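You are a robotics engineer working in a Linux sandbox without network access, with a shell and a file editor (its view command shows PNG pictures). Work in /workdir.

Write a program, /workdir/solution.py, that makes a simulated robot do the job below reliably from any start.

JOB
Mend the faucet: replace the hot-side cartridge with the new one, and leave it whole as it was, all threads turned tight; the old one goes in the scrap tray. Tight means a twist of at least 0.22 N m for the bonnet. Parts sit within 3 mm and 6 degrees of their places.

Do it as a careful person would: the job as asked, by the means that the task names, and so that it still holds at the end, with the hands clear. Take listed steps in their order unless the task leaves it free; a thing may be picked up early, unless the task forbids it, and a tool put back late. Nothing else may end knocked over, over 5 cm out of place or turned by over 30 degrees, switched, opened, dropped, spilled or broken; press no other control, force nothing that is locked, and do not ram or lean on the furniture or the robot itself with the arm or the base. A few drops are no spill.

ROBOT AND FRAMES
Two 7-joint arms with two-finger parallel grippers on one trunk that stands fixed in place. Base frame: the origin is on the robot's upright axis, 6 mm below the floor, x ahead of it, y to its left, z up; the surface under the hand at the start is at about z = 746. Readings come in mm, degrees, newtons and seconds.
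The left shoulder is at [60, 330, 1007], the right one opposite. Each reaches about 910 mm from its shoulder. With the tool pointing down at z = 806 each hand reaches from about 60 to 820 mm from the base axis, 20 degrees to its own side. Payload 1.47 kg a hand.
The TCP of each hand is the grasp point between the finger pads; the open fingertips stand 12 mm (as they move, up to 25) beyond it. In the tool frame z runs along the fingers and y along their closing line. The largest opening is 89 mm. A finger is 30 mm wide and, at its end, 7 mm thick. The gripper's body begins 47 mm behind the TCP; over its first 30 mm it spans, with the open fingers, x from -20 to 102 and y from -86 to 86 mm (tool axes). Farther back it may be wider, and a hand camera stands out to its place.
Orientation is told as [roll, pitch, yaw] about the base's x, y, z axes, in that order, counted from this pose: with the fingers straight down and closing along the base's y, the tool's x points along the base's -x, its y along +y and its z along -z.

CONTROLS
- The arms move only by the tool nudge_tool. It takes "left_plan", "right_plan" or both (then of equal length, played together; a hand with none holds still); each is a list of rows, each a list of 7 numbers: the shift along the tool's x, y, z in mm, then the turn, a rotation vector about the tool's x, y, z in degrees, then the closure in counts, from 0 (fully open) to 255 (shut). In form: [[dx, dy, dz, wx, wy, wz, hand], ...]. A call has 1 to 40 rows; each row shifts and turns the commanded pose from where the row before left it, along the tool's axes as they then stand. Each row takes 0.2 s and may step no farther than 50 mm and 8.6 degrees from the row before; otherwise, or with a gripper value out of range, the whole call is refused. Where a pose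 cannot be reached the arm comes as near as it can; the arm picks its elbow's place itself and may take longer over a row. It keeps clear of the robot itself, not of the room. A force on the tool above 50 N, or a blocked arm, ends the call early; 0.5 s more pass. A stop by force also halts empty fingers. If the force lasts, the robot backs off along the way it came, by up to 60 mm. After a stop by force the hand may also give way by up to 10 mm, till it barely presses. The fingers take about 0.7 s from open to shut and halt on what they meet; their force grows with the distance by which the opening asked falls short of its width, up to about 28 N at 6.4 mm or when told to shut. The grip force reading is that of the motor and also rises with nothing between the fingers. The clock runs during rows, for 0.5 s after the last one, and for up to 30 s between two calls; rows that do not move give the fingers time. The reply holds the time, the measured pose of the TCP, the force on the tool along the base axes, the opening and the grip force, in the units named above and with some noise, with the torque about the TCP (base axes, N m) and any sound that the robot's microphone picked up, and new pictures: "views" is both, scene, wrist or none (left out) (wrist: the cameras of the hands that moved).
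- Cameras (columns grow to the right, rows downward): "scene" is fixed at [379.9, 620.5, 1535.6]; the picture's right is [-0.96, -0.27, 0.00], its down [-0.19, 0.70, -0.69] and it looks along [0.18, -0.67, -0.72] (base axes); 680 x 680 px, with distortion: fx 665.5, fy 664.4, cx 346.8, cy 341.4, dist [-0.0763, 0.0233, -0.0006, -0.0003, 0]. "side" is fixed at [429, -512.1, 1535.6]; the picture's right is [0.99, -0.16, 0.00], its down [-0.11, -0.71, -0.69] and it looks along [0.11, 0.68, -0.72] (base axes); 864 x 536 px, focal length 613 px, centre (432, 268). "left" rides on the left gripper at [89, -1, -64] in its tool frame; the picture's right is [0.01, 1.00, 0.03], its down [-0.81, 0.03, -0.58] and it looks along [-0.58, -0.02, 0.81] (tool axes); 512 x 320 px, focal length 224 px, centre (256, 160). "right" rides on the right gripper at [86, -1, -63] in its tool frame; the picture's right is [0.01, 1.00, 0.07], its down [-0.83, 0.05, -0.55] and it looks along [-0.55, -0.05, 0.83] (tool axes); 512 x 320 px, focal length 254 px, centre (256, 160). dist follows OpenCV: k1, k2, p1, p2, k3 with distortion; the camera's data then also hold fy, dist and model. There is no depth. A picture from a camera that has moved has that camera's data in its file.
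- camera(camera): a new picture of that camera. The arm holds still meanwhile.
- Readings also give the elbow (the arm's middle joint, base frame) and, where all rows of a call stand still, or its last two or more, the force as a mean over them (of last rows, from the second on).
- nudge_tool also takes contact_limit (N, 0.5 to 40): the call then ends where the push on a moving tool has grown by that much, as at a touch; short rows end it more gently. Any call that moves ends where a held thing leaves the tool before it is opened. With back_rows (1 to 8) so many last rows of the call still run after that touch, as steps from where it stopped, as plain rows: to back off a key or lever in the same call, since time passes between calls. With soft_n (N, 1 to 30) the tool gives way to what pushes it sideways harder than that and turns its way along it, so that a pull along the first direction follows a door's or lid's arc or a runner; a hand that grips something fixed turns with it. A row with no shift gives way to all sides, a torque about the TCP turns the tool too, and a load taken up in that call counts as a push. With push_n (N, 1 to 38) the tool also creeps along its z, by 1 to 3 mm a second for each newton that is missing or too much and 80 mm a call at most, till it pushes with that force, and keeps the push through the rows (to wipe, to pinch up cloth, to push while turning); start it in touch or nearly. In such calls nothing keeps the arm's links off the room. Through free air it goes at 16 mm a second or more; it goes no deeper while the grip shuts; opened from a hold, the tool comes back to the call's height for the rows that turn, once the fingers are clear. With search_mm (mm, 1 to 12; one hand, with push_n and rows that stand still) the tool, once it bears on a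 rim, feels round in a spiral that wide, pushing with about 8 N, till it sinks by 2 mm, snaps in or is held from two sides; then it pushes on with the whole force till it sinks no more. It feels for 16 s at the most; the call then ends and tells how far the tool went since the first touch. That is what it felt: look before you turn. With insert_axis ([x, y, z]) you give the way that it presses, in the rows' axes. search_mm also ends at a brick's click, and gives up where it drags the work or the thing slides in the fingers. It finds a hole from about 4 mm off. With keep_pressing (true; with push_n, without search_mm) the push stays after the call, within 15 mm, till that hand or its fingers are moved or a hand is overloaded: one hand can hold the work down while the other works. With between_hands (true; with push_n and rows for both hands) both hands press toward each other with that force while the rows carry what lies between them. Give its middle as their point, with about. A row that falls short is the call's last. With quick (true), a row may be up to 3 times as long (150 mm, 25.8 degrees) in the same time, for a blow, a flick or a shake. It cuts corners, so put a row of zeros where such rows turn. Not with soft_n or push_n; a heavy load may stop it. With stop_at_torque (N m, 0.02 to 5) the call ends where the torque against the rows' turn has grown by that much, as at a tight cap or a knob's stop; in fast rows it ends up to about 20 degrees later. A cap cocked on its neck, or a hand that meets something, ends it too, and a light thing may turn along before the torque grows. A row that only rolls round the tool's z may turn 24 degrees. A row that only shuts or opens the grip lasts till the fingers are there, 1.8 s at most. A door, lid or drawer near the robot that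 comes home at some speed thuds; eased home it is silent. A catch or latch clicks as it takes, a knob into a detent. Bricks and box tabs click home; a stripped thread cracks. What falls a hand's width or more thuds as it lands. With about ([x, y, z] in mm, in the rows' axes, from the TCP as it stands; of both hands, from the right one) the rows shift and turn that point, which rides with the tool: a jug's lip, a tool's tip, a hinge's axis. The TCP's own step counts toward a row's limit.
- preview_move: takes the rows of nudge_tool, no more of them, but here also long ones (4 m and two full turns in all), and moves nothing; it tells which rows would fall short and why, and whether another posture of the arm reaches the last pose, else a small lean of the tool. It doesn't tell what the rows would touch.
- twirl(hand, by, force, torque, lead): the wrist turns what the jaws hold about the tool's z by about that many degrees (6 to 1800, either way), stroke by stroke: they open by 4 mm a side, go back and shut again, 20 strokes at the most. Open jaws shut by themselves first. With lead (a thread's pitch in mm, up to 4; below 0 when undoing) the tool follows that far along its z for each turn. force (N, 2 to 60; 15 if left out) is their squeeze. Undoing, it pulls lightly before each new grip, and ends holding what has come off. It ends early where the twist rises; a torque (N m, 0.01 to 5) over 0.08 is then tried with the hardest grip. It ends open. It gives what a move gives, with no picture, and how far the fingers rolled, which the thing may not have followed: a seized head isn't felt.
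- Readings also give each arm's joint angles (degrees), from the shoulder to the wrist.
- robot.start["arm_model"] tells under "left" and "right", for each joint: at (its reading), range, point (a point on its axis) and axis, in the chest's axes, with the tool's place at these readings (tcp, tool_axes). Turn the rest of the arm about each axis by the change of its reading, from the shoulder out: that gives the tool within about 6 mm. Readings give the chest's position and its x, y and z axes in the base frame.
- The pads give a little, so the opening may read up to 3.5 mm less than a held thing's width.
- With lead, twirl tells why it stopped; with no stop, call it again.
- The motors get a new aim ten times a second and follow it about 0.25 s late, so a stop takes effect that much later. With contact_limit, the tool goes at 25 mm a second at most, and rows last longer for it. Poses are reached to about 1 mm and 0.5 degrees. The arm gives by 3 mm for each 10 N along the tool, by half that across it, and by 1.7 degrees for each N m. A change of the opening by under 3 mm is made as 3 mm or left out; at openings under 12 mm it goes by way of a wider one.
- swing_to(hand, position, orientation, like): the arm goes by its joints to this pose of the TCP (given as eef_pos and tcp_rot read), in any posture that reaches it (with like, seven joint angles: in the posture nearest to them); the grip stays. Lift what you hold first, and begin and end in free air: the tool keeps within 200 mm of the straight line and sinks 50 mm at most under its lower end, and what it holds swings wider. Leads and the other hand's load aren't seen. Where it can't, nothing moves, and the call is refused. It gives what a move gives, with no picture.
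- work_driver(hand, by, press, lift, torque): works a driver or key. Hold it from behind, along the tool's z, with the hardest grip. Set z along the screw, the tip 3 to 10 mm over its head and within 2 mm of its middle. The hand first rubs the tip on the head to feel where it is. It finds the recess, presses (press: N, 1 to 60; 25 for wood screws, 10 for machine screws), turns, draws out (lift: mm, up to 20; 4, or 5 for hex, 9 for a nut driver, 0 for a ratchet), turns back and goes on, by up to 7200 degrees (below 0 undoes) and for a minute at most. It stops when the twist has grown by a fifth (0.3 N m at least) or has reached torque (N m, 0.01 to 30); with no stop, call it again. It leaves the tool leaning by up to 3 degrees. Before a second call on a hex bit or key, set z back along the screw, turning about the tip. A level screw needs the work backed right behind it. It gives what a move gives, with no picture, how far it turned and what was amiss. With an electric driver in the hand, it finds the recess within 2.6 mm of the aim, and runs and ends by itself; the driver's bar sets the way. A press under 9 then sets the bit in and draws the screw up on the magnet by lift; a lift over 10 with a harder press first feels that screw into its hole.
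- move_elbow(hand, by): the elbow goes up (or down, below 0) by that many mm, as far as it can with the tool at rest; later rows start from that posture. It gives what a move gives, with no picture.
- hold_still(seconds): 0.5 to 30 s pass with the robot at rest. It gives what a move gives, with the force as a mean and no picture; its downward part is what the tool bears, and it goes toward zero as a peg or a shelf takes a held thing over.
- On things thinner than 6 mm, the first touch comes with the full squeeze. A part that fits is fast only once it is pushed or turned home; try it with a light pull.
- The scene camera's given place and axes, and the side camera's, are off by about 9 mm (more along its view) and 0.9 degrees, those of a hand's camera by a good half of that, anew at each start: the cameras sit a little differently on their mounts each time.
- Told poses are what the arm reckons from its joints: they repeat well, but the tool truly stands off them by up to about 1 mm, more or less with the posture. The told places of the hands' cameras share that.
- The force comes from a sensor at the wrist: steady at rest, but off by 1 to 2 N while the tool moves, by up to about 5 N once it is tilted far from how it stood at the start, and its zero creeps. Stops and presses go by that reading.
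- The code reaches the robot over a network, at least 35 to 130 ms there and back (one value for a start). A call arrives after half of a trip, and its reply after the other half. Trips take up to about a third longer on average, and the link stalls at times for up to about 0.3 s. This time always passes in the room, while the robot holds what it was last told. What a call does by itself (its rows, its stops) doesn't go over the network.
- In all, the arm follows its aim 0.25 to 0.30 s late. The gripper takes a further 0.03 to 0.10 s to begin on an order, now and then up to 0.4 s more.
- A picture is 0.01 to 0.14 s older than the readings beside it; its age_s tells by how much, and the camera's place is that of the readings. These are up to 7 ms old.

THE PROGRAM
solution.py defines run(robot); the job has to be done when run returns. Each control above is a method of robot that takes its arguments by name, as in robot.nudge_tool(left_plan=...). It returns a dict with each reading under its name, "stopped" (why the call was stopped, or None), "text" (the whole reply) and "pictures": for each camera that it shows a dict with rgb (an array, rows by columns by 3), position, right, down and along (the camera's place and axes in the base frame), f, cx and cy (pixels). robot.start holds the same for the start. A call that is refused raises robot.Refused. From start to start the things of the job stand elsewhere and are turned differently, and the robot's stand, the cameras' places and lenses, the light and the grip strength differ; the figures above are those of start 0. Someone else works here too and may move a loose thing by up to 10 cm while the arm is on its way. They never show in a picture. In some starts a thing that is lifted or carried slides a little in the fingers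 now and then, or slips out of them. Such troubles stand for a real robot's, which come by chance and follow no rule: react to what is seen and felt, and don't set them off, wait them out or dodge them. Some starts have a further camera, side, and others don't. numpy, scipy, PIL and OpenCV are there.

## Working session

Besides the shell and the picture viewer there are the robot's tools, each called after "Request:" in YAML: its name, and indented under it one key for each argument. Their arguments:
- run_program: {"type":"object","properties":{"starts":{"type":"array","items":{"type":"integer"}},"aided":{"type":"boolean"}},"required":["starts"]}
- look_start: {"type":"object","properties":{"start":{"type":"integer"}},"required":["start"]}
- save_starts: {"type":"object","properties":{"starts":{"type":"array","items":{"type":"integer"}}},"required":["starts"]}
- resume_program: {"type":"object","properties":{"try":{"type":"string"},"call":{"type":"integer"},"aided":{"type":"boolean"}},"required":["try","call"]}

Start 0 reads:
time_s: 0.0
left_eef_pos: [320.9, 224.7, 1138.4]
left_tcp_rot: [0.0, 0.1, 0.1]
left_force: [0.0, 0.0, 0.0]
left_moment: [0.01, 0.0, 0.0]
left_gripper_width: 88.8
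left_gripper_force: 0.0
left_joint angles: [57.8, -39.8, -21.2, 119.7, -13.5, 97.9, -140.6]
left_elbow: [-4.1, 467.0, 1263.1]
right_eef_pos: [375.7, -110.5, 1144.1]
right_tcp_rot: [0.0, 0.0, 0.0]
right_force: [0.0, 0.0, 0.1]
right_moment: [-0.01, 0.0, 0.0]
right_gripper_width: 88.8
right_gripper_force: 0.0
right_joint angles: [49.5, -16.7, -11.8, 104.5, -3.4, 91.8, -141.9]
right_elbow: [45.0, -363.1, 1302.1]
chest position: [-0.1, 0.2, 1007.0]
chest axes: [[1.0, 0.0, 0.0], [0.0, 1.0, 0.0], [0.0, 0.0, 1.0]]
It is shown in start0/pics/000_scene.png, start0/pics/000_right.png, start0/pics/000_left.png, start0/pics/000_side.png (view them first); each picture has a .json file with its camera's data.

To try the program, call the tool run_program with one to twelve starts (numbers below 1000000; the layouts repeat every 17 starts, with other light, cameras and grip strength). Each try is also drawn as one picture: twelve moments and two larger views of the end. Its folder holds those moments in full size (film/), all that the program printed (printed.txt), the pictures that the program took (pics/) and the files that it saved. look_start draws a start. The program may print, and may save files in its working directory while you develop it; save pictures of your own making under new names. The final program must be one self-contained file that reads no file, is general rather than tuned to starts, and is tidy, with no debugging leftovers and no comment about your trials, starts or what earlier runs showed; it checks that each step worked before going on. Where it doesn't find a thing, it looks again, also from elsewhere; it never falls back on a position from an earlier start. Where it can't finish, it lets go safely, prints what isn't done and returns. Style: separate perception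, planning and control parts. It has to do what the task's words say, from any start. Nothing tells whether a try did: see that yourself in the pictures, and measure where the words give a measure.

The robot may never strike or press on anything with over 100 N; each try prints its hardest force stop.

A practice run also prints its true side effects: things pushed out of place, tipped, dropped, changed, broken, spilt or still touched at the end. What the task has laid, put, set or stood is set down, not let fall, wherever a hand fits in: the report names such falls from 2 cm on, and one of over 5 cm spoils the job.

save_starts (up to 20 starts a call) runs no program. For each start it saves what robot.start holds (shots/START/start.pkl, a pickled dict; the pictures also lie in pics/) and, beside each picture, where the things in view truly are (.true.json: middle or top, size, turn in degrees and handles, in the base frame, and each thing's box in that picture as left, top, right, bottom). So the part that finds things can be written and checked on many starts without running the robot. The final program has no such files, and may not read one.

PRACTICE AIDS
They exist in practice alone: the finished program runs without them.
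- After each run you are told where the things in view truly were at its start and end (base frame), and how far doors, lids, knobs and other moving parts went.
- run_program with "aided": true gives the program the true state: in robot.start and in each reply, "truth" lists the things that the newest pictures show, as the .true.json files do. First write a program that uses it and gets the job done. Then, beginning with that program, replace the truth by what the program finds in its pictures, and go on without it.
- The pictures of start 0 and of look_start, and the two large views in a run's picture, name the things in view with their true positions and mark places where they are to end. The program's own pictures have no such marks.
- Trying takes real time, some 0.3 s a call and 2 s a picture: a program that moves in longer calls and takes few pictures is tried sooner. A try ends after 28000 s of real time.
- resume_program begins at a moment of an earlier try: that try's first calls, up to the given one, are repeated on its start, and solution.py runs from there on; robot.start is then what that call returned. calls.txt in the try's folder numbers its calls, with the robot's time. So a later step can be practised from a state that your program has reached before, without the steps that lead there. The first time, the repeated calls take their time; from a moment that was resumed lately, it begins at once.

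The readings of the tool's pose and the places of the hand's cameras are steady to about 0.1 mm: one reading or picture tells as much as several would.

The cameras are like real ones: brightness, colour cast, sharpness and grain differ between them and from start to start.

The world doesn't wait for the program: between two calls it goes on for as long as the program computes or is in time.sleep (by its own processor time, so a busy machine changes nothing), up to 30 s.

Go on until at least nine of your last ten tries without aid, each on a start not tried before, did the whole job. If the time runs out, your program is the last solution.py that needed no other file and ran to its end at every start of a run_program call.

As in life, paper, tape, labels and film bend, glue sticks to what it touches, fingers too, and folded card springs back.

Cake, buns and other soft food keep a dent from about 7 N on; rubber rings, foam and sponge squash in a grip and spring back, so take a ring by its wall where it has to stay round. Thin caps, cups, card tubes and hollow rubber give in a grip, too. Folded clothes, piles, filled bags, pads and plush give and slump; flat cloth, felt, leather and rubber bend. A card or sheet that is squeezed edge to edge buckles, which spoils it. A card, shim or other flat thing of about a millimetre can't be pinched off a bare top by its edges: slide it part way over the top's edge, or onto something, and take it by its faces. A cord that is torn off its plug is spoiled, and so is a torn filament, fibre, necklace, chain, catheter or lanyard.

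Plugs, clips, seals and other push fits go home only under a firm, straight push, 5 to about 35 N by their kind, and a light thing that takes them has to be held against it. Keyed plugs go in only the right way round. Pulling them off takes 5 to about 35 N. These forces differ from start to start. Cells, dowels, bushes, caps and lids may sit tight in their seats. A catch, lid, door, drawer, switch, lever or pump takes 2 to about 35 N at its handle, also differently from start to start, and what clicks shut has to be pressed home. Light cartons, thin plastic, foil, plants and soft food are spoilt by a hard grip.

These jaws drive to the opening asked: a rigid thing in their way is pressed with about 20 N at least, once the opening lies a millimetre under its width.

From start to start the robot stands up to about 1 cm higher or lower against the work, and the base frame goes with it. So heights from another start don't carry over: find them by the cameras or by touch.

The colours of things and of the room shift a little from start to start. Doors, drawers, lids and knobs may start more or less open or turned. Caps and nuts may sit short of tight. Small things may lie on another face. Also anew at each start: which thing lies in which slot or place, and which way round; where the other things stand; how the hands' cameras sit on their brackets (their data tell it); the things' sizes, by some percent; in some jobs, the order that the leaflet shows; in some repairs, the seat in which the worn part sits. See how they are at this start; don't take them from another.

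```bash
cd /workdir && ls -laR . | head -50 && cat start0/pics/*.json
```

```text
.:
total 16
drwxr-xr-x  4 agent agent 4096 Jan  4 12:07 .
drwxr-xr-x 22 root  root  4096 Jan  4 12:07 ..
drwxr-xr-x  2 agent agent 4096 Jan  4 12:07 pics
drwxr-xr-x  3 agent agent 4096 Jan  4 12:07 start0

./pics:
total 8
drwxr-xr-x 2 agent agent 4096 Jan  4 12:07 .
drwxr-xr-x 4 agent agent 4096 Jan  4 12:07 ..

./start0:
total 12
drwxr-xr-x 3 agent agent 4096 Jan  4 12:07 .
drwxr-xr-x 4 agent agent 4096 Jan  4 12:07 ..
drwxr-xr-x 2 agent agent 4096 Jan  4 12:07 pics

./start0/pics:
total 1900
drwxr-xr-x 2 agent agent   4096 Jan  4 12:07 .
drwxr-xr-x 3 agent agent   4096 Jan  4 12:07 ..
-rw-r--r-- 1 agent agent    197 Jan  1  1970 000_left.json
-rw-r--r-- 1 agent agent 218311 Jan  1  1970 000_left.png
-rw-r--r-- 1 agent agent    198 Jan  1  1970 000_right.json
-rw-r--r-- 1 agent agent 211327 Jan  1  1970 000_right.png
-rw-r--r-- 1 agent agent    276 Jan  1  1970 000_scene.json
-rw-r--r-- 1 agent agent 720940 Jan  1  1970 000_scene.png
-rw-r--r-- 1 agent agent    197 Jan  1  1970 000_side.json
-rw-r--r-- 1 agent agent 760294 Jan  1  1970 000_side.png
{"position": [233.3, 223.6, 1202.6], "right": [-0.015, 0.9994, -0.0326], "down": [0.8149, 0.0312, 0.5788], "along": [0.5794, -0.0179, -0.8148], "f": 224.3, "cx": 256.0, "cy": 160.0, "age_s": 0.039}{"position": [289.4, -111.4, 1208.0], "right": [-0.0111, 0.9975, -0.0701], "down": [0.8328, 0.048, 0.5515], "along": [0.5535, -0.0523, -0.8312], "f": 254.5, "cx": 256.0, "cy": 160.0, "age_s": 0.033}{"position": [379.9, 620.5, 1535.6], "right": [-0.9636, -0.2672, 0.0], "down": [-0.1929, 0.6957, -0.6919], "along": [0.1849, -0.6667, -0.722], "f": 665.5, "cx": 346.8, "cy": 341.4, "fy": 664.4, "dist": [-0.0763, 0.0233, -0.0006, -0.0003, 0], "model": "radial",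 "age_s": 0.033}{"position": [429.0, -512.1, 1535.6], "right": [0.9875, -0.1578, 0.0], "down": [-0.1137, -0.7116, -0.6933], "along": [0.1094, 0.6846, -0.7207], "f": 613.0, "cx": 432.0, "cy": 268.0, "age_s": 0.054}
```

View /workdir/start0/pics/000_scene.png

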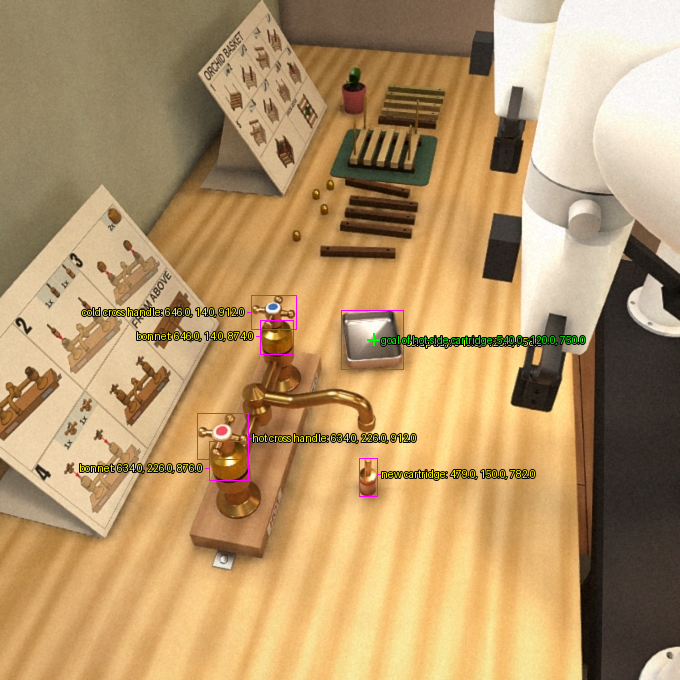

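View /workdir/start0/pics/000_side.png

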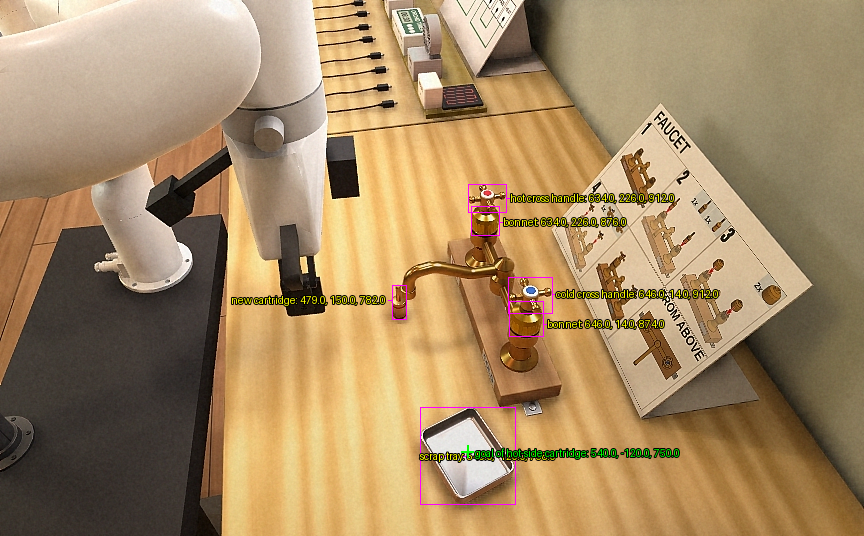

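View /workdir/start0/pics/000_left.png

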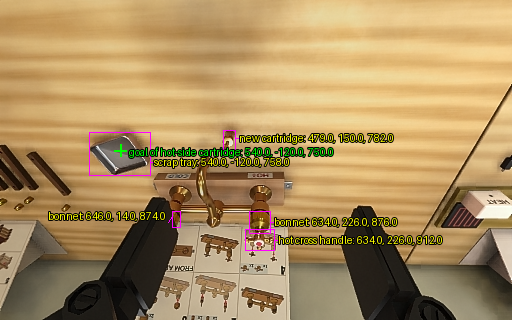

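View /workdir/start0/pics/000_right.png

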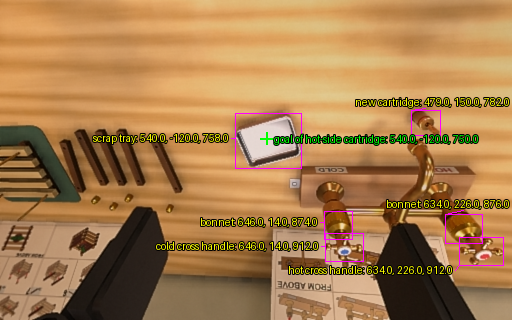

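Request:
save_starts:
  starts: [0,1,2,3,4,5,6,7,8,9,10,11,12,13,14,15,16]

```text
shots/0: start.pkl, pics/000_scene.true.json, pics/000_right.true.json, pics/000_left.true.json, pics/000_side.true.json
shots/1: start.pkl, pics/000_scene.true.json, pics/000_right.true.json, pics/000_left.true.json, pics/000_side.true.json
shots/2: start.pkl, pics/000_scene.true.json, pics/000_right.true.json, pics/000_left.true.json, pics/000_side.true.json
shots/3: start.pkl, pics/000_scene.true.json, pics/000_right.true.json, pics/000_left.true.json, pics/000_side.true.json
shots/4: start.pkl, pics/000_scene.true.json, pics/000_right.true.json, pics/000_left.true.json, pics/000_side.true.json
shots/5: start.pkl, pics/000_scene.true.json, pics/000_right.true.json, pics/000_left.true.json, pics/000_side.true.json
shots/6: start.pkl, pics/000_scene.true.json, pics/000_right.true.json, pics/000_left.true.json, pics/000_side.true.json
shots/7: start.pkl, pics/000_scene.true.json, pics/000_right.true.json, pics/000_left.true.json, pics/000_side.true.json
shots/8: start.pkl, pics/000_scene.true.json, pics/000_right.true.json, pics/000_left.true.json, pics/000_side.true.json
shots/9: start.pkl, pics/000_scene.true.json, pics/000_right.true.json, pics/000_left.true.json, pics/000_side.true.json
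shots/10: start.pkl, pics/000_scene.true.json, pics/000_right.true.json, pics/000_left.true.json, pics/000_side.true.json
shots/11: start.pkl, pics/000_scene.true.json, pics/000_right.true.json, pics/000_left.true.json, pics/000_side.true.json
shots/12: start.pkl, pics/000_scene.true.json, pics/000_right.true.json, pics/000_left.true.json, pics/000_side.true.json
shots/13: start.pkl, pics/000_scene.true.json, pics/000_right.true.json, pics/000_left.true.json, pics/000_side.true.json
shots/14: start.pkl, pics/000_scene.true.json, pics/000_right.true.json, pics/000_left.true.json, pics/000_side.true.json
shots/15: start.pkl, pics/000_scene.true.json, pics/000_right.true.json, pics/000_left.true.json, pics/000_side.true.json
shots/16: start.pkl, pics/000_scene.true.json, pics/000_right.true.json, pics/000_left.true.json, pics/000_side.true.json
```

```bash
cd /workdir && ls -R shots | head -40; nproc; free -g; python3 -c "import cv2, scipy, numpy; print(cv2.__version__, scipy.__version__, numpy.__version__)"; python3 --version; pip list 2>/dev/null
```

```text
shots:
0
1
10
11
12
13
14
15
16
2
3
4
5
6
7
8
9

shots/0:
pics
start.pkl

shots/0/pics:
000_left.json
000_left.png
000_left.true.json
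000_right.json
000_right.png
000_right.true.json
000_scene.json
000_scene.png
000_scene.true.json
000_side.json
000_side.png
000_side.true.json

shots/1:
pics
start.pkl
2
               total        used        free      shared  buff/cache   available
Mem:               3           0           3           0           0           3
Swap:              0           0           0
4.12.0 1.16.1 2.3.5
Python 3.13.15
```

```bash
cd /workdir && python3 -c "
import json,glob,pickle
for s in range(17):
    seen={}
    for f in sorted(glob.glob(f'shots/{s}/pics/*.true.json')):
        d=json.load(open(f))
        L=d if isinstance(d,list) else d.get('things')
        for t in L:
            t=dict(t); t.pop('box',None)
            seen[json.dumps(t)]=1
    d=pickle.load(open(f'shots/{s}/start.pkl','rb'))
    print(s, d['left_eef_pos'], d['right_eef_pos'], list(d['pictures']), d['pictures']['scene']['position'])
    for k in sorted(seen): print('   ',k)
"
```

```text
0 [320.9, 224.7, 1138.4] [375.7, -110.5, 1144.1] ['scene', 'right', 'left', 'side'] [ 379.9  620.5 1535.6]
    {"name": "bonnet", "centre": [634.0, 226.0, 876.0], "size": [45.0, 45.0, 37.0], "yaw": -137.0, "tilt": 0, "foot_top_z": [857.0, 895.0]}
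    {"name": "bonnet", "centre": [646.0, 14.0, 874.0], "size": [45.0, 45.0, 37.0], "yaw": -87.0, "tilt": 0, "foot_top_z": [855.0, 893.0]}
    {"name": "cold cross handle", "centre": [646.0, 14.0, 912.0], "size": [60.0, 60.0, 29.0], "yaw": -87.0, "tilt": 0, "foot_top_z": [897.0, 926.0]}
    {"name": "hot cross handle", "centre": [634.0, 226.0, 912.0], "size": [60.0, 60.0, 29.0], "yaw": -87.0, "tilt": 0, "foot_top_z": [897.0, 926.0]}
    {"name": "new cartridge", "centre": [479.0, 150.0, 782.0], "size": [23.0, 23.0, 71.0], "yaw": 15.0, "tilt": 0, "foot_top_z": [746.0, 817.0]}
    {"name": "scrap dish", "top": [540.0, -120.0, 750.0], "size": [106.0, 85.0], "yaw": -70.0}
    {"name": "scrap tray", "centre": [540.0, -120.0, 758.0], "size": [112.0, 91.0, 23.0], "yaw": -70.0, "tilt": 0, "foot_top_z": [746.0, 769.0]}
1 [333.3, 205.5, 1161.2] [369.4, -129.3, 1203.6] ['scene', 'right', 'left', 'side'] [ 389.4  652.1 1527. ]
    {"name": "bonnet", "centre": [680.0, -51.0, 882.0], "size": [47.0, 47.0, 39.0], "yaw": -94.0, "tilt": 0, "foot_top_z": [863.0, 902.0]}
    {"name": "bonnet", "centre": [694.0, 169.0, 883.0], "size": [47.0, 47.0, 39.0], "yaw": 53.0, "tilt": 0, "foot_top_z": [864.0, 902.0]}
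    {"name": "cold cross handle", "centre": [680.0, -51.0, 921.0], "size": [63.0, 63.0, 30.0], "yaw": -94.0, "tilt": 0, "foot_top_z": [906.0, 936.0]}
    {"name": "hot cross handle", "centre": [694.0, 169.0, 921.0], "size": [63.0, 63.0, 30.0], "yaw": -94.0, "tilt": 0, "foot_top_z": [906.0, 936.0]}
    {"name": "new cartridge", "centre": [431.0, 109.0, 786.0], "size": [24.0, 24.0, 74.0], "yaw": 169.0, "tilt": 0, "foot_top_z": [749.0, 823.0]}
    {"name": "scrap dish", "top": [582.0, -165.0, 753.0], "size": [111.0, 82.0], "yaw": -79.0}
2 [366.2, 137.3, 1123.7] [369.1, -132.1, 1125.4] ['scene', 'right', 'left', 'side'] [ 184.9 -978.7 1497.3]
    {"name": "bonnet", "centre": [652.0, -98.0, 847.0], "size": [40.0, 40.0, 34.0], "yaw": -92.0, "tilt": 0, "foot_top_z": [830.0, 864.0]}
    {"name": "bonnet", "centre": [658.0, 94.0, 848.0], "size": [40.0, 40.0, 34.0], "yaw": 126.0, "tilt": 0, "foot_top_z": [831.0, 865.0]}
    {"name": "cold cross handle", "centre": [652.0, -98.0, 881.0], "size": [55.0, 55.0, 26.0], "yaw": -92.0, "tilt": 0, "foot_top_z": [868.0, 894.0]}
    {"name": "hot cross handle", "centre": [658.0, 94.0, 881.0], "size": [55.0, 55.0, 26.0], "yaw": -92.0, "tilt": 0, "foot_top_z": [868.0, 894.0]}
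    {"name": "new cartridge", "centre": [724.0, -32.0, 763.0], "size": [21.0, 21.0, 64.0], "yaw": -143.0, "tilt": 0, "foot_top_z": [731.0, 795.0]}
    {"name": "scrap dish", "top": [548.0, -210.0, 735.0], "size": [106.0, 86.0], "yaw": -73.0}
    {"name": "scrap tray", "centre": [548.0, -210.0, 742.0], "size": [112.0, 92.0, 22.0], "yaw": -73.0, "tilt": 0, "foot_top_z": [731.0, 753.0]}
3 [323.9, 631.6, 1118.2] [365.3, -141.1, 1176.0] ['scene', 'right', 'left', 'side'] [ 153.6  628.7 1709.1]
    {"name": "bonnet", "centre": [633.0, -47.0, 857.0], "size": [44.0, 44.0, 37.0], "yaw": -90.0, "tilt": 0, "foot_top_z": [839.0, 876.0]}
    {"name": "bonnet", "centre": [634.0, 159.0, 858.0], "size": [44.0, 44.0, 37.0], "yaw": -13.0, "tilt": 0, "foot_top_z": [839.0, 876.0]}
    {"name": "cold cross handle", "centre": [633.0, -47.0, 894.0], "size": [59.0, 59.0, 28.0], "yaw": -90.0, "tilt": 0, "foot_top_z": [880.0, 908.0]}
    {"name": "hot cross handle", "centre": [634.0, 159.0, 894.0], "size": [59.0, 59.0, 28.0], "yaw": -90.0, "tilt": 0, "foot_top_z": [880.0, 908.0]}
    {"name": "new cartridge", "centre": [520.0, 213.0, 767.0], "size": [22.0, 22.0, 69.0], "yaw": -90.0, "tilt": 0, "foot_top_z": [733.0, 802.0]}
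    {"name": "scrap dish", "top": [551.0, -177.0, 736.0], "size": [111.0, 89.0], "yaw": -76.0}
4 [338.2, 198.1, 1122.8] [372.0, -120.8, 1121.3] ['scene', 'right', 'left', 'side'] [ 134.6 -626.6 1434. ]
    {"name": "bonnet", "centre": [678.0, 170.0, 871.0], "size": [44.0, 44.0, 37.0], "yaw": -84.0, "tilt": 0, "foot_top_z": [852.0, 889.0]}
    {"name": "bonnet", "centre": [699.0, -37.0, 871.0], "size": [44.0, 44.0, 37.0], "yaw": -84.0, "tilt": 0, "foot_top_z": [852.0, 889.0]}
    {"name": "cold cross handle", "centre": [699.0, -37.0, 908.0], "size": [59.0, 59.0, 29.0], "yaw": -84.0, "tilt": 0, "foot_top_z": [894.0, 922.0]}
    {"name": "hot cross handle", "centre": [678.0, 170.0, 908.0], "size": [59.0, 59.0, 29.0], "yaw": -84.0, "tilt": 0, "foot_top_z": [894.0, 922.0]}
    {"name": "new cartridge", "centre": [447.0, 185.0, 780.0], "size": [22.0, 22.0, 70.0], "yaw": -120.0, "tilt": 0, "foot_top_z": [745.0, 815.0]}
    {"name": "scrap dish", "top": [610.0, -200.0, 749.0], "size": [110.0, 81.0], "yaw": -88.0}
    {"name": "scrap tray", "centre": [610.0, -200.0, 756.0], "size": [116.0, 87.0, 21.0], "yaw": -88.0, "tilt": 0, "foot_top_z": [745.0, 766.0]}
5 [337.5, 197.9, 1191.5] [378.5, -100.6, 1113.1] ['scene', 'right', 'left', 'side'] [ 441.  -699.1 1379.4]
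    {"name": "bonnet", "centre": [703.0, -43.0, 875.0], "size": [44.0, 44.0, 37.0], "yaw": -90.0, "tilt": 0, "foot_top_z": [857.0, 893.0]}
    {"name": "bonnet", "centre": [704.0, 165.0, 875.0], "size": [44.0, 44.0, 37.0], "yaw": -90.0, "tilt": 0, "foot_top_z": [857.0, 893.0]}
    {"name": "cold cross handle", "centre": [703.0, -43.0, 912.0], "size": [59.0, 59.0, 29.0], "yaw": -90.0, "tilt": 0, "foot_top_z": [898.0, 926.0]}
    {"name": "hot cross handle", "centre": [704.0, 165.0, 912.0], "size": [59.0, 59.0, 29.0], "yaw": -90.0, "tilt": 0, "foot_top_z": [898.0, 926.0]}
    {"name": "new cartridge", "centre": [685.0, 258.0, 784.0], "size": [22.0, 22.0, 69.0], "yaw": -17.0, "tilt": 0, "foot_top_z": [750.0, 819.0]}
    {"name": "scrap dish", "top": [597.0, -191.0, 754.0], "size": [106.0, 88.0], "yaw": -76.0}
    {"name": "scrap tray", "centre": [597.0, -191.0, 761.0], "size": [112.0, 94.0, 23.0], "yaw": -76.0, "tilt": 0, "foot_top_z": [750.0, 772.0]}
6 [407.4, 219.0, 1066.4] [442.6, -677.1, 1031.1] ['scene', 'right', 'left', 'side'] [  41.1 -571.1 1722.1]
    {"name": "acorn cap", "centre": [629.0, -555.0, 751.0], "size": [16.0, 16.0, 20.0], "yaw": 39.0, "tilt": 0, "foot_top_z": [741.0, 761.0]}
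    {"name": "acorn cap", "centre": [648.0, -713.0, 751.0], "size": [16.0, 16.0, 20.0], "yaw": 115.0, "tilt": 0, "foot_top_z": [741.0, 761.0]}
    {"name": "acorn cap", "centre": [716.0, -662.0, 751.0], "size": [16.0, 16.0, 20.0], "yaw": 96.0, "tilt": 0, "foot_top_z": [741.0, 761.0]}
    {"name": "bonnet", "centre": [654.0, -165.0, 870.0], "size": [45.0, 45.0, 38.0], "yaw": -96.0, "tilt": 0, "foot_top_z": [851.0, 888.0]}
    {"name": "bonnet", "centre": [677.0, 47.0, 871.0], "size": [45.0, 45.0, 38.0], "yaw": 77.0, "tilt": 0, "foot_top_z": [852.0, 889.0]}
    {"name": "cold cross handle", "centre": [654.0, -165.0, 908.0], "size": [61.0, 61.0, 29.0], "yaw": -96.0, "tilt": 0, "foot_top_z": [893.0, 922.0]}
    {"name": "dark slat", "centre": [495.0, -726.0, 748.0], "size": [150.0, 16.0, 14.0], "yaw": 176.0, "tilt": 0, "foot_top_z": [741.0, 755.0]}
    {"name": "dark slat", "centre": [527.0, -677.0, 748.0], "size": [150.0, 16.0, 14.0], "yaw": 174.0, "tilt": 0, "foot_top_z": [741.0, 755.0]}
    {"name": "dark slat", "centre": [532.0, -631.0, 748.0], "size": [150.0, 16.0, 14.0], "yaw": 174.0, "tilt": 0, "foot_top_z": [741.0, 755.0]}
    {"name": "dark slat", "centre": [537.0, -586.0, 748.0], "size": [150.0, 16.0, 14.0], "yaw": 174.0, "tilt": 0, "foot_top_z": [741.0, 755.0]}
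    {"name": "dark slat", "centre": [587.0, -496.0, 748.0], "size": [150.0, 16.0, 14.0], "yaw": -153.0, "tilt": 0, "foot_top_z": [741.0, 755.0]}
    {"name": "hot cross handle", "centre": [677.0, 47.0, 908.0], "size": [61.0, 61.0, 29.0], "yaw": -96.0, "tilt": 0, "foot_top_z": [893.0, 922.0]}
    {"name": "new cartridge", "centre": [613.0, 298.0, 776.0], "size": [23.0, 23.0, 71.0], "yaw": 53.0, "tilt": 0, "foot_top_z": [741.0, 812.0]}
    {"name": "scrap dish", "top": [528.0, -118.0, 745.0], "size": [121.0, 89.0], "yaw": -105.0}
    {"name": "slatted base", "centre": [534.0, -880.0, 799.0], "size": [150.0, 150.0, 112.0], "yaw": -96.0, "tilt": 0, "foot_top_z": [744.0, 855.0]}
7 [346.9, 180.9, 1150.9] [357.9, -159.1, 1152.2] ['scene', 'right', 'left', 'side'] [ 189.5 -927.3 2185.2]
    {"name": "bonnet", "centre": [643.0, -104.0, 860.0], "size": [41.0, 41.0, 34.0], "yaw": -94.0, "tilt": 0, "foot_top_z": [843.0, 877.0]}
    {"name": "bonnet", "centre": [655.0, 90.0, 860.0], "size": [41.0, 41.0, 34.0], "yaw": 16.0, "tilt": 0, "foot_top_z": [843.0, 878.0]}
    {"name": "cold cross handle", "centre": [643.0, -104.0, 895.0], "size": [56.0, 56.0, 27.0], "yaw": -94.0, "tilt": 0, "foot_top_z": [881.0, 908.0]}
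    {"name": "hot cross handle", "centre": [655.0, 90.0, 895.0], "size": [56.0, 56.0, 27.0], "yaw": -94.0, "tilt": 0, "foot_top_z": [881.0, 908.0]}
    {"name": "new cartridge", "centre": [561.0, 191.0, 775.0], "size": [21.0, 21.0, 65.0], "yaw": -82.0, "tilt": 0, "foot_top_z": [742.0, 807.0]}
    {"name": "scrap dish", "top": [552.0, -251.0, 746.0], "size": [106.0, 87.0], "yaw": -99.0}
8 [354.3, 167.5, 1127.0] [377.6, -104.2, 1077.2] ['scene', 'right', 'left', 'side'] [ 337.1 -655.4 1886.4]
    {"name": "bonnet", "centre": [686.0, 119.0, 852.0], "size": [40.0, 40.0, 34.0], "yaw": 24.0, "tilt": 0, "foot_top_z": [835.0, 868.0]}
    {"name": "bonnet", "centre": [707.0, -69.0, 851.0], "size": [40.0, 40.0, 34.0], "yaw": -84.0, "tilt": 0, "foot_top_z": [834.0, 868.0]}
    {"name": "cold cross handle", "centre": [707.0, -69.0, 885.0], "size": [54.0, 54.0, 26.0], "yaw": -84.0, "tilt": 0, "foot_top_z": [872.0, 898.0]}
    {"name": "hot cross handle", "centre": [686.0, 119.0, 885.0], "size": [54.0, 54.0, 26.0], "yaw": -84.0, "tilt": 0, "foot_top_z": [872.0, 898.0]}
    {"name": "new cartridge", "centre": [587.0, 182.0, 768.0], "size": [21.0, 21.0, 63.0], "yaw": -18.0, "tilt": 0, "foot_top_z": [737.0, 800.0]}
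    {"name": "scrap dish", "top": [623.0, -210.0, 741.0], "size": [114.0, 79.0], "yaw": -67.0}
    {"name": "scrap tray", "centre": [623.0, -210.0, 748.0], "size": [120.0, 84.0, 23.0], "yaw": -67.0, "tilt": 0, "foot_top_z": [737.0, 759.0]}
9 [301.5, 441.1, 1168.3] [445.1, -438.1, 1091.8] ['scene', 'right', 'left', 'side'] [ 116.7 -451.1 1675. ]
    {"name": "acorn cap", "centre": [684.0, -393.0, 749.0], "size": [16.0, 16.0, 20.0], "yaw": 118.0, "tilt": 0, "foot_top_z": [739.0, 759.0]}
    {"name": "acorn cap", "centre": [694.0, -332.0, 749.0], "size": [16.0, 16.0, 20.0], "yaw": 134.0, "tilt": 0, "foot_top_z": [739.0, 759.0]}
    {"name": "bonnet", "centre": [670.0, 155.0, 863.0], "size": [43.0, 43.0, 36.0], "yaw": -94.0, "tilt": 0, "foot_top_z": [845.0, 882.0]}
    {"name": "bonnet", "centre": [685.0, 360.0, 863.0], "size": [43.0, 43.0, 36.0], "yaw": -94.0, "tilt": 0, "foot_top_z": [845.0, 882.0]}
    {"name": "cold cross handle", "centre": [670.0, 155.0, 900.0], "size": [59.0, 59.0, 28.0], "yaw": -94.0, "tilt": 0, "foot_top_z": [886.0, 914.0]}
    {"name": "dark slat", "centre": [565.0, -365.0, 747.0], "size": [142.0, 15.0, 14.0], "yaw": 176.0, "tilt": 0, "foot_top_z": [739.0, 754.0]}
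    {"name": "dark slat", "centre": [568.0, -319.0, 747.0], "size": [142.0, 15.0, 14.0], "yaw": 176.0, "tilt": 0, "foot_top_z": [739.0, 754.0]}
    {"name": "dark slat", "centre": [571.0, -273.0, 747.0], "size": [142.0, 15.0, 14.0], "yaw": 176.0, "tilt": 0, "foot_top_z": [739.0, 754.0]}
    {"name": "dark slat", "centre": [571.0, -410.0, 747.0], "size": [142.0, 15.0, 14.0], "yaw": 176.0, "tilt": 0, "foot_top_z": [739.0, 754.0]}
    {"name": "hot cross handle", "centre": [685.0, 360.0, 900.0], "size": [59.0, 59.0, 28.0], "yaw": -94.0, "tilt": 0, "foot_top_z": [886.0, 914.0]}
    {"name": "new cartridge", "centre": [523.0, 566.0, 774.0], "size": [22.0, 22.0, 69.0], "yaw": -171.0, "tilt": 0, "foot_top_z": [739.0, 808.0]}
    {"name": "scrap dish", "top": [563.0, 236.0, 743.0], "size": [106.0, 86.0], "yaw": 96.0}
    {"name": "slatted base", "centre": [579.0, -567.0, 798.0], "size": [150.0, 150.0, 112.0], "yaw": -94.0, "tilt": 0, "foot_top_z": [742.0, 854.0]}
10 [383.0, 566.3, 1060.5] [398.6, -235.4, 1049.0] ['scene', 'right', 'left', 'side'] [ 317.7 -923.4 1728.3]
    {"name": "bonnet", "centre": [688.0, 71.0, 868.0], "size": [44.0, 44.0, 37.0], "yaw": -124.0, "tilt": 0, "foot_top_z": [850.0, 887.0]}
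    {"name": "bonnet", "centre": [710.0, -136.0, 867.0], "size": [44.0, 44.0, 37.0], "yaw": -84.0, "tilt": 0, "foot_top_z": [848.0, 885.0]}
    {"name": "cold cross handle", "centre": [710.0, -136.0, 904.0], "size": [59.0, 59.0, 29.0], "yaw": -84.0, "tilt": 0, "foot_top_z": [889.0, 918.0]}
    {"name": "hot cross handle", "centre": [688.0, 71.0, 904.0], "size": [59.0, 59.0, 29.0], "yaw": -84.0, "tilt": 0, "foot_top_z": [889.0, 918.0]}
    {"name": "new cartridge", "centre": [572.0, -143.0, 776.0], "size": [23.0, 23.0, 70.0], "yaw": -44.0, "tilt": 0, "foot_top_z": [741.0, 811.0]}
    {"name": "scrap dish", "top": [610.0, -285.0, 745.0], "size": [119.0, 85.0], "yaw": -100.0}
    {"name": "scrap tray", "centre": [610.0, -285.0, 752.0], "size": [126.0, 92.0, 22.0], "yaw": -100.0, "tilt": 0, "foot_top_z": [741.0, 763.0]}
11 [449.4, 228.7, 1087.5] [357.6, -159.4, 1125.2] ['scene', 'right', 'left', 'side'] [ 239.9 -666.3 1374.1]
    {"name": "bonnet", "centre": [642.0, -121.0, 864.0], "size": [42.0, 42.0, 35.0], "yaw": -92.0, "tilt": 0, "foot_top_z": [846.0, 882.0]}
    {"name": "bonnet", "centre": [647.0, 79.0, 864.0], "size": [42.0, 42.0, 35.0], "yaw": -92.0, "tilt": 0, "foot_top_z": [846.0, 882.0]}
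    {"name": "cold cross handle", "centre": [642.0, -121.0, 900.0], "size": [57.0, 57.0, 27.0], "yaw": -92.0, "tilt": 0, "foot_top_z": [886.0, 913.0]}
    {"name": "hot cross handle", "centre": [647.0, 79.0, 900.0], "size": [57.0, 57.0, 27.0], "yaw": -92.0, "tilt": 0, "foot_top_z": [886.0, 913.0]}
    {"name": "new cartridge", "centre": [528.0, 335.0, 777.0], "size": [22.0, 22.0, 67.0], "yaw": 163.0, "tilt": 0, "foot_top_z": [744.0, 810.0]}
    {"name": "scrap dish", "top": [546.0, -244.0, 748.0], "size": [120.0, 79.0], "yaw": -93.0}
    {"name": "scrap tray", "centre": [546.0, -244.0, 755.0], "size": [126.0, 84.0, 23.0], "yaw": -93.0, "tilt": 0, "foot_top_z": [744.0, 766.0]}
12 [418.1, 198.6, 1085.7] [364.3, -142.8, 1082.0] ['scene', 'right', 'left', 'side'] [ 387.3 -487.3 1514.9]
    {"name": "bonnet", "centre": [661.0, -59.0, 861.0], "size": [44.0, 44.0, 37.0], "yaw": -93.0, "tilt": 0, "foot_top_z": [842.0, 879.0]}
    {"name": "bonnet", "centre": [671.0, 149.0, 862.0], "size": [44.0, 44.0, 37.0], "yaw": -167.0, "tilt": 0, "foot_top_z": [844.0, 881.0]}
    {"name": "cold cross handle", "centre": [661.0, -59.0, 898.0], "size": [60.0, 60.0, 29.0], "yaw": -93.0, "tilt": 0, "foot_top_z": [884.0, 912.0]}
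    {"name": "hot cross handle", "centre": [671.0, 149.0, 898.0], "size": [60.0, 60.0, 29.0], "yaw": -93.0, "tilt": 0, "foot_top_z": [884.0, 912.0]}
    {"name": "new cartridge", "centre": [733.0, -30.0, 769.0], "size": [23.0, 23.0, 70.0], "yaw": 43.0, "tilt": 0, "foot_top_z": [734.0, 804.0]}
    {"name": "scrap dish", "top": [526.0, -34.0, 738.0], "size": [120.0, 88.0], "yaw": 58.0}
    {"name": "scrap tray", "centre": [526.0, -34.0, 746.0], "size": [126.0, 95.0, 22.0], "yaw": 58.0, "tilt": 0, "foot_top_z": [734.0, 757.0]}
13 [467.4, 178.7, 1070.1] [355.9, -161.8, 1115.2] ['scene', 'right', 'left', 'side'] [ 418.3 1037.4 1602.8]
    {"name": "bonnet", "centre": [686.0, -58.0, 863.0], "size": [43.0, 43.0, 36.0], "yaw": -94.0, "tilt": 0, "foot_top_z": [845.0, 881.0]}
    {"name": "bonnet", "centre": [701.0, 144.0, 863.0], "size": [43.0, 43.0, 36.0], "yaw": -94.0, "tilt": 0, "foot_top_z": [845.0, 881.0]}
    {"name": "cold cross handle", "centre": [686.0, -58.0, 899.0], "size": [58.0, 58.0, 28.0], "yaw": -94.0, "tilt": 0, "foot_top_z": [885.0, 913.0]}
    {"name": "hot cross handle", "centre": [701.0, 144.0, 899.0], "size": [58.0, 58.0, 28.0], "yaw": -94.0, "tilt": 0, "foot_top_z": [885.0, 913.0]}
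    {"name": "new cartridge", "centre": [587.0, 140.0, 774.0], "size": [22.0, 22.0, 68.0], "yaw": 163.0, "tilt": 0, "foot_top_z": [740.0, 808.0]}
    {"name": "scrap dish", "top": [580.0, -212.0, 744.0], "size": [120.0, 83.0], "yaw": -75.0}
    {"name": "scrap tray", "centre": [580.0, -212.0, 751.0], "size": [127.0, 88.0, 21.0], "yaw": -75.0, "tilt": 0, "foot_top_z": [740.0, 761.0]}
14 [362.4, 150.3, 1166.1] [355.4, -164.7, 1100.0] ['scene', 'right', 'left', 'side'] [ 298.2  560.8 1370.8]
    {"name": "bonnet", "centre": [667.0, -132.0, 861.0], "size": [43.0, 43.0, 36.0], "yaw": -93.0, "tilt": 0, "foot_top_z": [843.0, 879.0]}
    {"name": "bonnet", "centre": [678.0, 72.0, 861.0], "size": [43.0, 43.0, 36.0], "yaw": -93.0, "tilt": 0, "foot_top_z": [843.0, 879.0]}
    {"name": "cold cross handle", "centre": [667.0, -132.0, 897.0], "size": [58.0, 58.0, 28.0], "yaw": -93.0, "tilt": 0, "foot_top_z": [883.0, 911.0]}
    {"name": "hot cross handle", "centre": [678.0, 72.0, 897.0], "size": [58.0, 58.0, 28.0], "yaw": -93.0, "tilt": 0, "foot_top_z": [883.0, 911.0]}
    {"name": "new cartridge", "centre": [719.0, 166.0, 771.0], "size": [22.0, 22.0, 68.0], "yaw": 98.0, "tilt": 0, "foot_top_z": [737.0, 806.0]}
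    {"name": "scrap dish", "top": [580.0, -253.0, 741.0], "size": [119.0, 84.0], "yaw": -95.0}
    {"name": "scrap tray", "centre": [580.0, -253.0, 748.0], "size": [126.0, 90.0, 22.0], "yaw": -95.0, "tilt": 0, "foot_top_z": [737.0, 759.0]}
15 [407.7, 218.6, 1156.1] [364.8, -142.8, 1139.0] ['scene', 'right', 'left', 'side'] [ 342.2 -517.8 1572.1]
    {"name": "bonnet", "centre": [640.0, 112.0, 851.0], "size": [42.0, 42.0, 35.0], "yaw": -62.0, "tilt": 0, "foot_top_z": [834.0, 868.0]}
    {"name": "bonnet", "centre": [652.0, -84.0, 849.0], "size": [42.0, 42.0, 35.0], "yaw": -86.0, "tilt": 0, "foot_top_z": [832.0, 866.0]}
    {"name": "cold cross handle", "centre": [652.0, -84.0, 884.0], "size": [56.0, 56.0, 27.0], "yaw": -86.0, "tilt": 0, "foot_top_z": [871.0, 898.0]}
    {"name": "hot cross handle", "centre": [640.0, 112.0, 884.0], "size": [56.0, 56.0, 27.0], "yaw": -86.0, "tilt": 0, "foot_top_z": [871.0, 898.0]}
    {"name": "new cartridge", "centre": [557.0, 317.0, 763.0], "size": [21.0, 21.0, 66.0], "yaw": 91.0, "tilt": 0, "foot_top_z": [730.0, 796.0]}
    {"name": "scrap dish", "top": [554.0, -241.0, 734.0], "size": [122.0, 78.0], "yaw": -67.0}
16 [329.1, 627.0, 1109.5] [375.3, -111.1, 1081.9] ['scene', 'right', 'left', 'side'] [  46.2  573.1 1656.5]
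    {"name": "bonnet", "centre": [649.0, -33.0, 863.0], "size": [46.0, 46.0, 38.0], "yaw": -93.0, "tilt": 0, "foot_top_z": [844.0, 883.0]}
    {"name": "bonnet", "centre": [660.0, 184.0, 865.0], "size": [46.0, 46.0, 38.0], "yaw": 148.0, "tilt": 0, "foot_top_z": [846.0, 884.0]}
    {"name": "cold cross handle", "centre": [649.0, -33.0, 902.0], "size": [62.0, 62.0, 30.0], "yaw": -93.0, "tilt": 0, "foot_top_z": [887.0, 917.0]}
    {"name": "hot cross handle", "centre": [660.0, 184.0, 902.0], "size": [62.0, 62.0, 30.0], "yaw": -93.0, "tilt": 0, "foot_top_z": [887.0, 917.0]}
    {"name": "new cartridge", "centre": [490.0, 42.0, 768.0], "size": [24.0, 24.0, 73.0], "yaw": 68.0, "tilt": 0, "foot_top_z": [732.0, 805.0]}
    {"name": "scrap dish", "top": [530.0, -153.0, 736.0], "size": [110.0, 81.0], "yaw": -91.0}
    {"name": "scrap tray", "centre": [530.0, -153.0, 744.0], "size": [116.0, 87.0, 23.0], "yaw": -91.0, "tilt": 0, "foot_top_z": [732.0, 755.0]}
```

```bash
cd /workdir && mkdir -p my && cat > mont.py <<'E'
import sys,cv2,numpy as np
def mont(files,out,cols,w,labels=None):
    ims=[]
    for i,f in enumerate(files):
        im=cv2.imread(f) if isinstance(f,str) else f
        im=cv2.resize(im,(w,int(im.shape[0]*w/im.shape[1])),interpolation=cv2.INTER_AREA if w<im.shape[1] else cv2.INTER_CUBIC)
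        lab=labels[i] if labels else (f[-28:] if isinstance(f,str) else str(i))
        cv2.putText(im,str(lab),(3,14),0,0.45,(0,0,0),3);cv2.putText(im,str(lab),(3,14),0,0.45,(255,255,255),1)
        ims.append(im)
    h=max(i.shape[0] for i in ims)
    rows=(len(ims)+cols-1)//cols
    M=np.zeros((rows*h,cols*w,3),np.uint8)
    for i,im in enumerate(ims):
        r,c=divmod(i,cols);M[r*h:r*h+im.shape[0],c*w:c*w+w]=im
    cv2.imwrite(out,M)
if __name__=='__main__':
    mont(sys.argv[4:],sys.argv[1],int(sys.argv[2]),int(sys.argv[3]))
E
python3 mont.py my/scenes1.png 3 560 shots/{1,2,3,5,6,7,9,12,14}/pics/000_scene.png
python3 -c "
import cv2
im=cv2.imread('shots/0/pics/000_side.png')
cv2.imwrite('my/leaf.png',cv2.resize(im[90:430,380:820],None,fx=3,fy=3,interpolation=cv2.INTER_CUBIC))"
```

```text
(no output)
```

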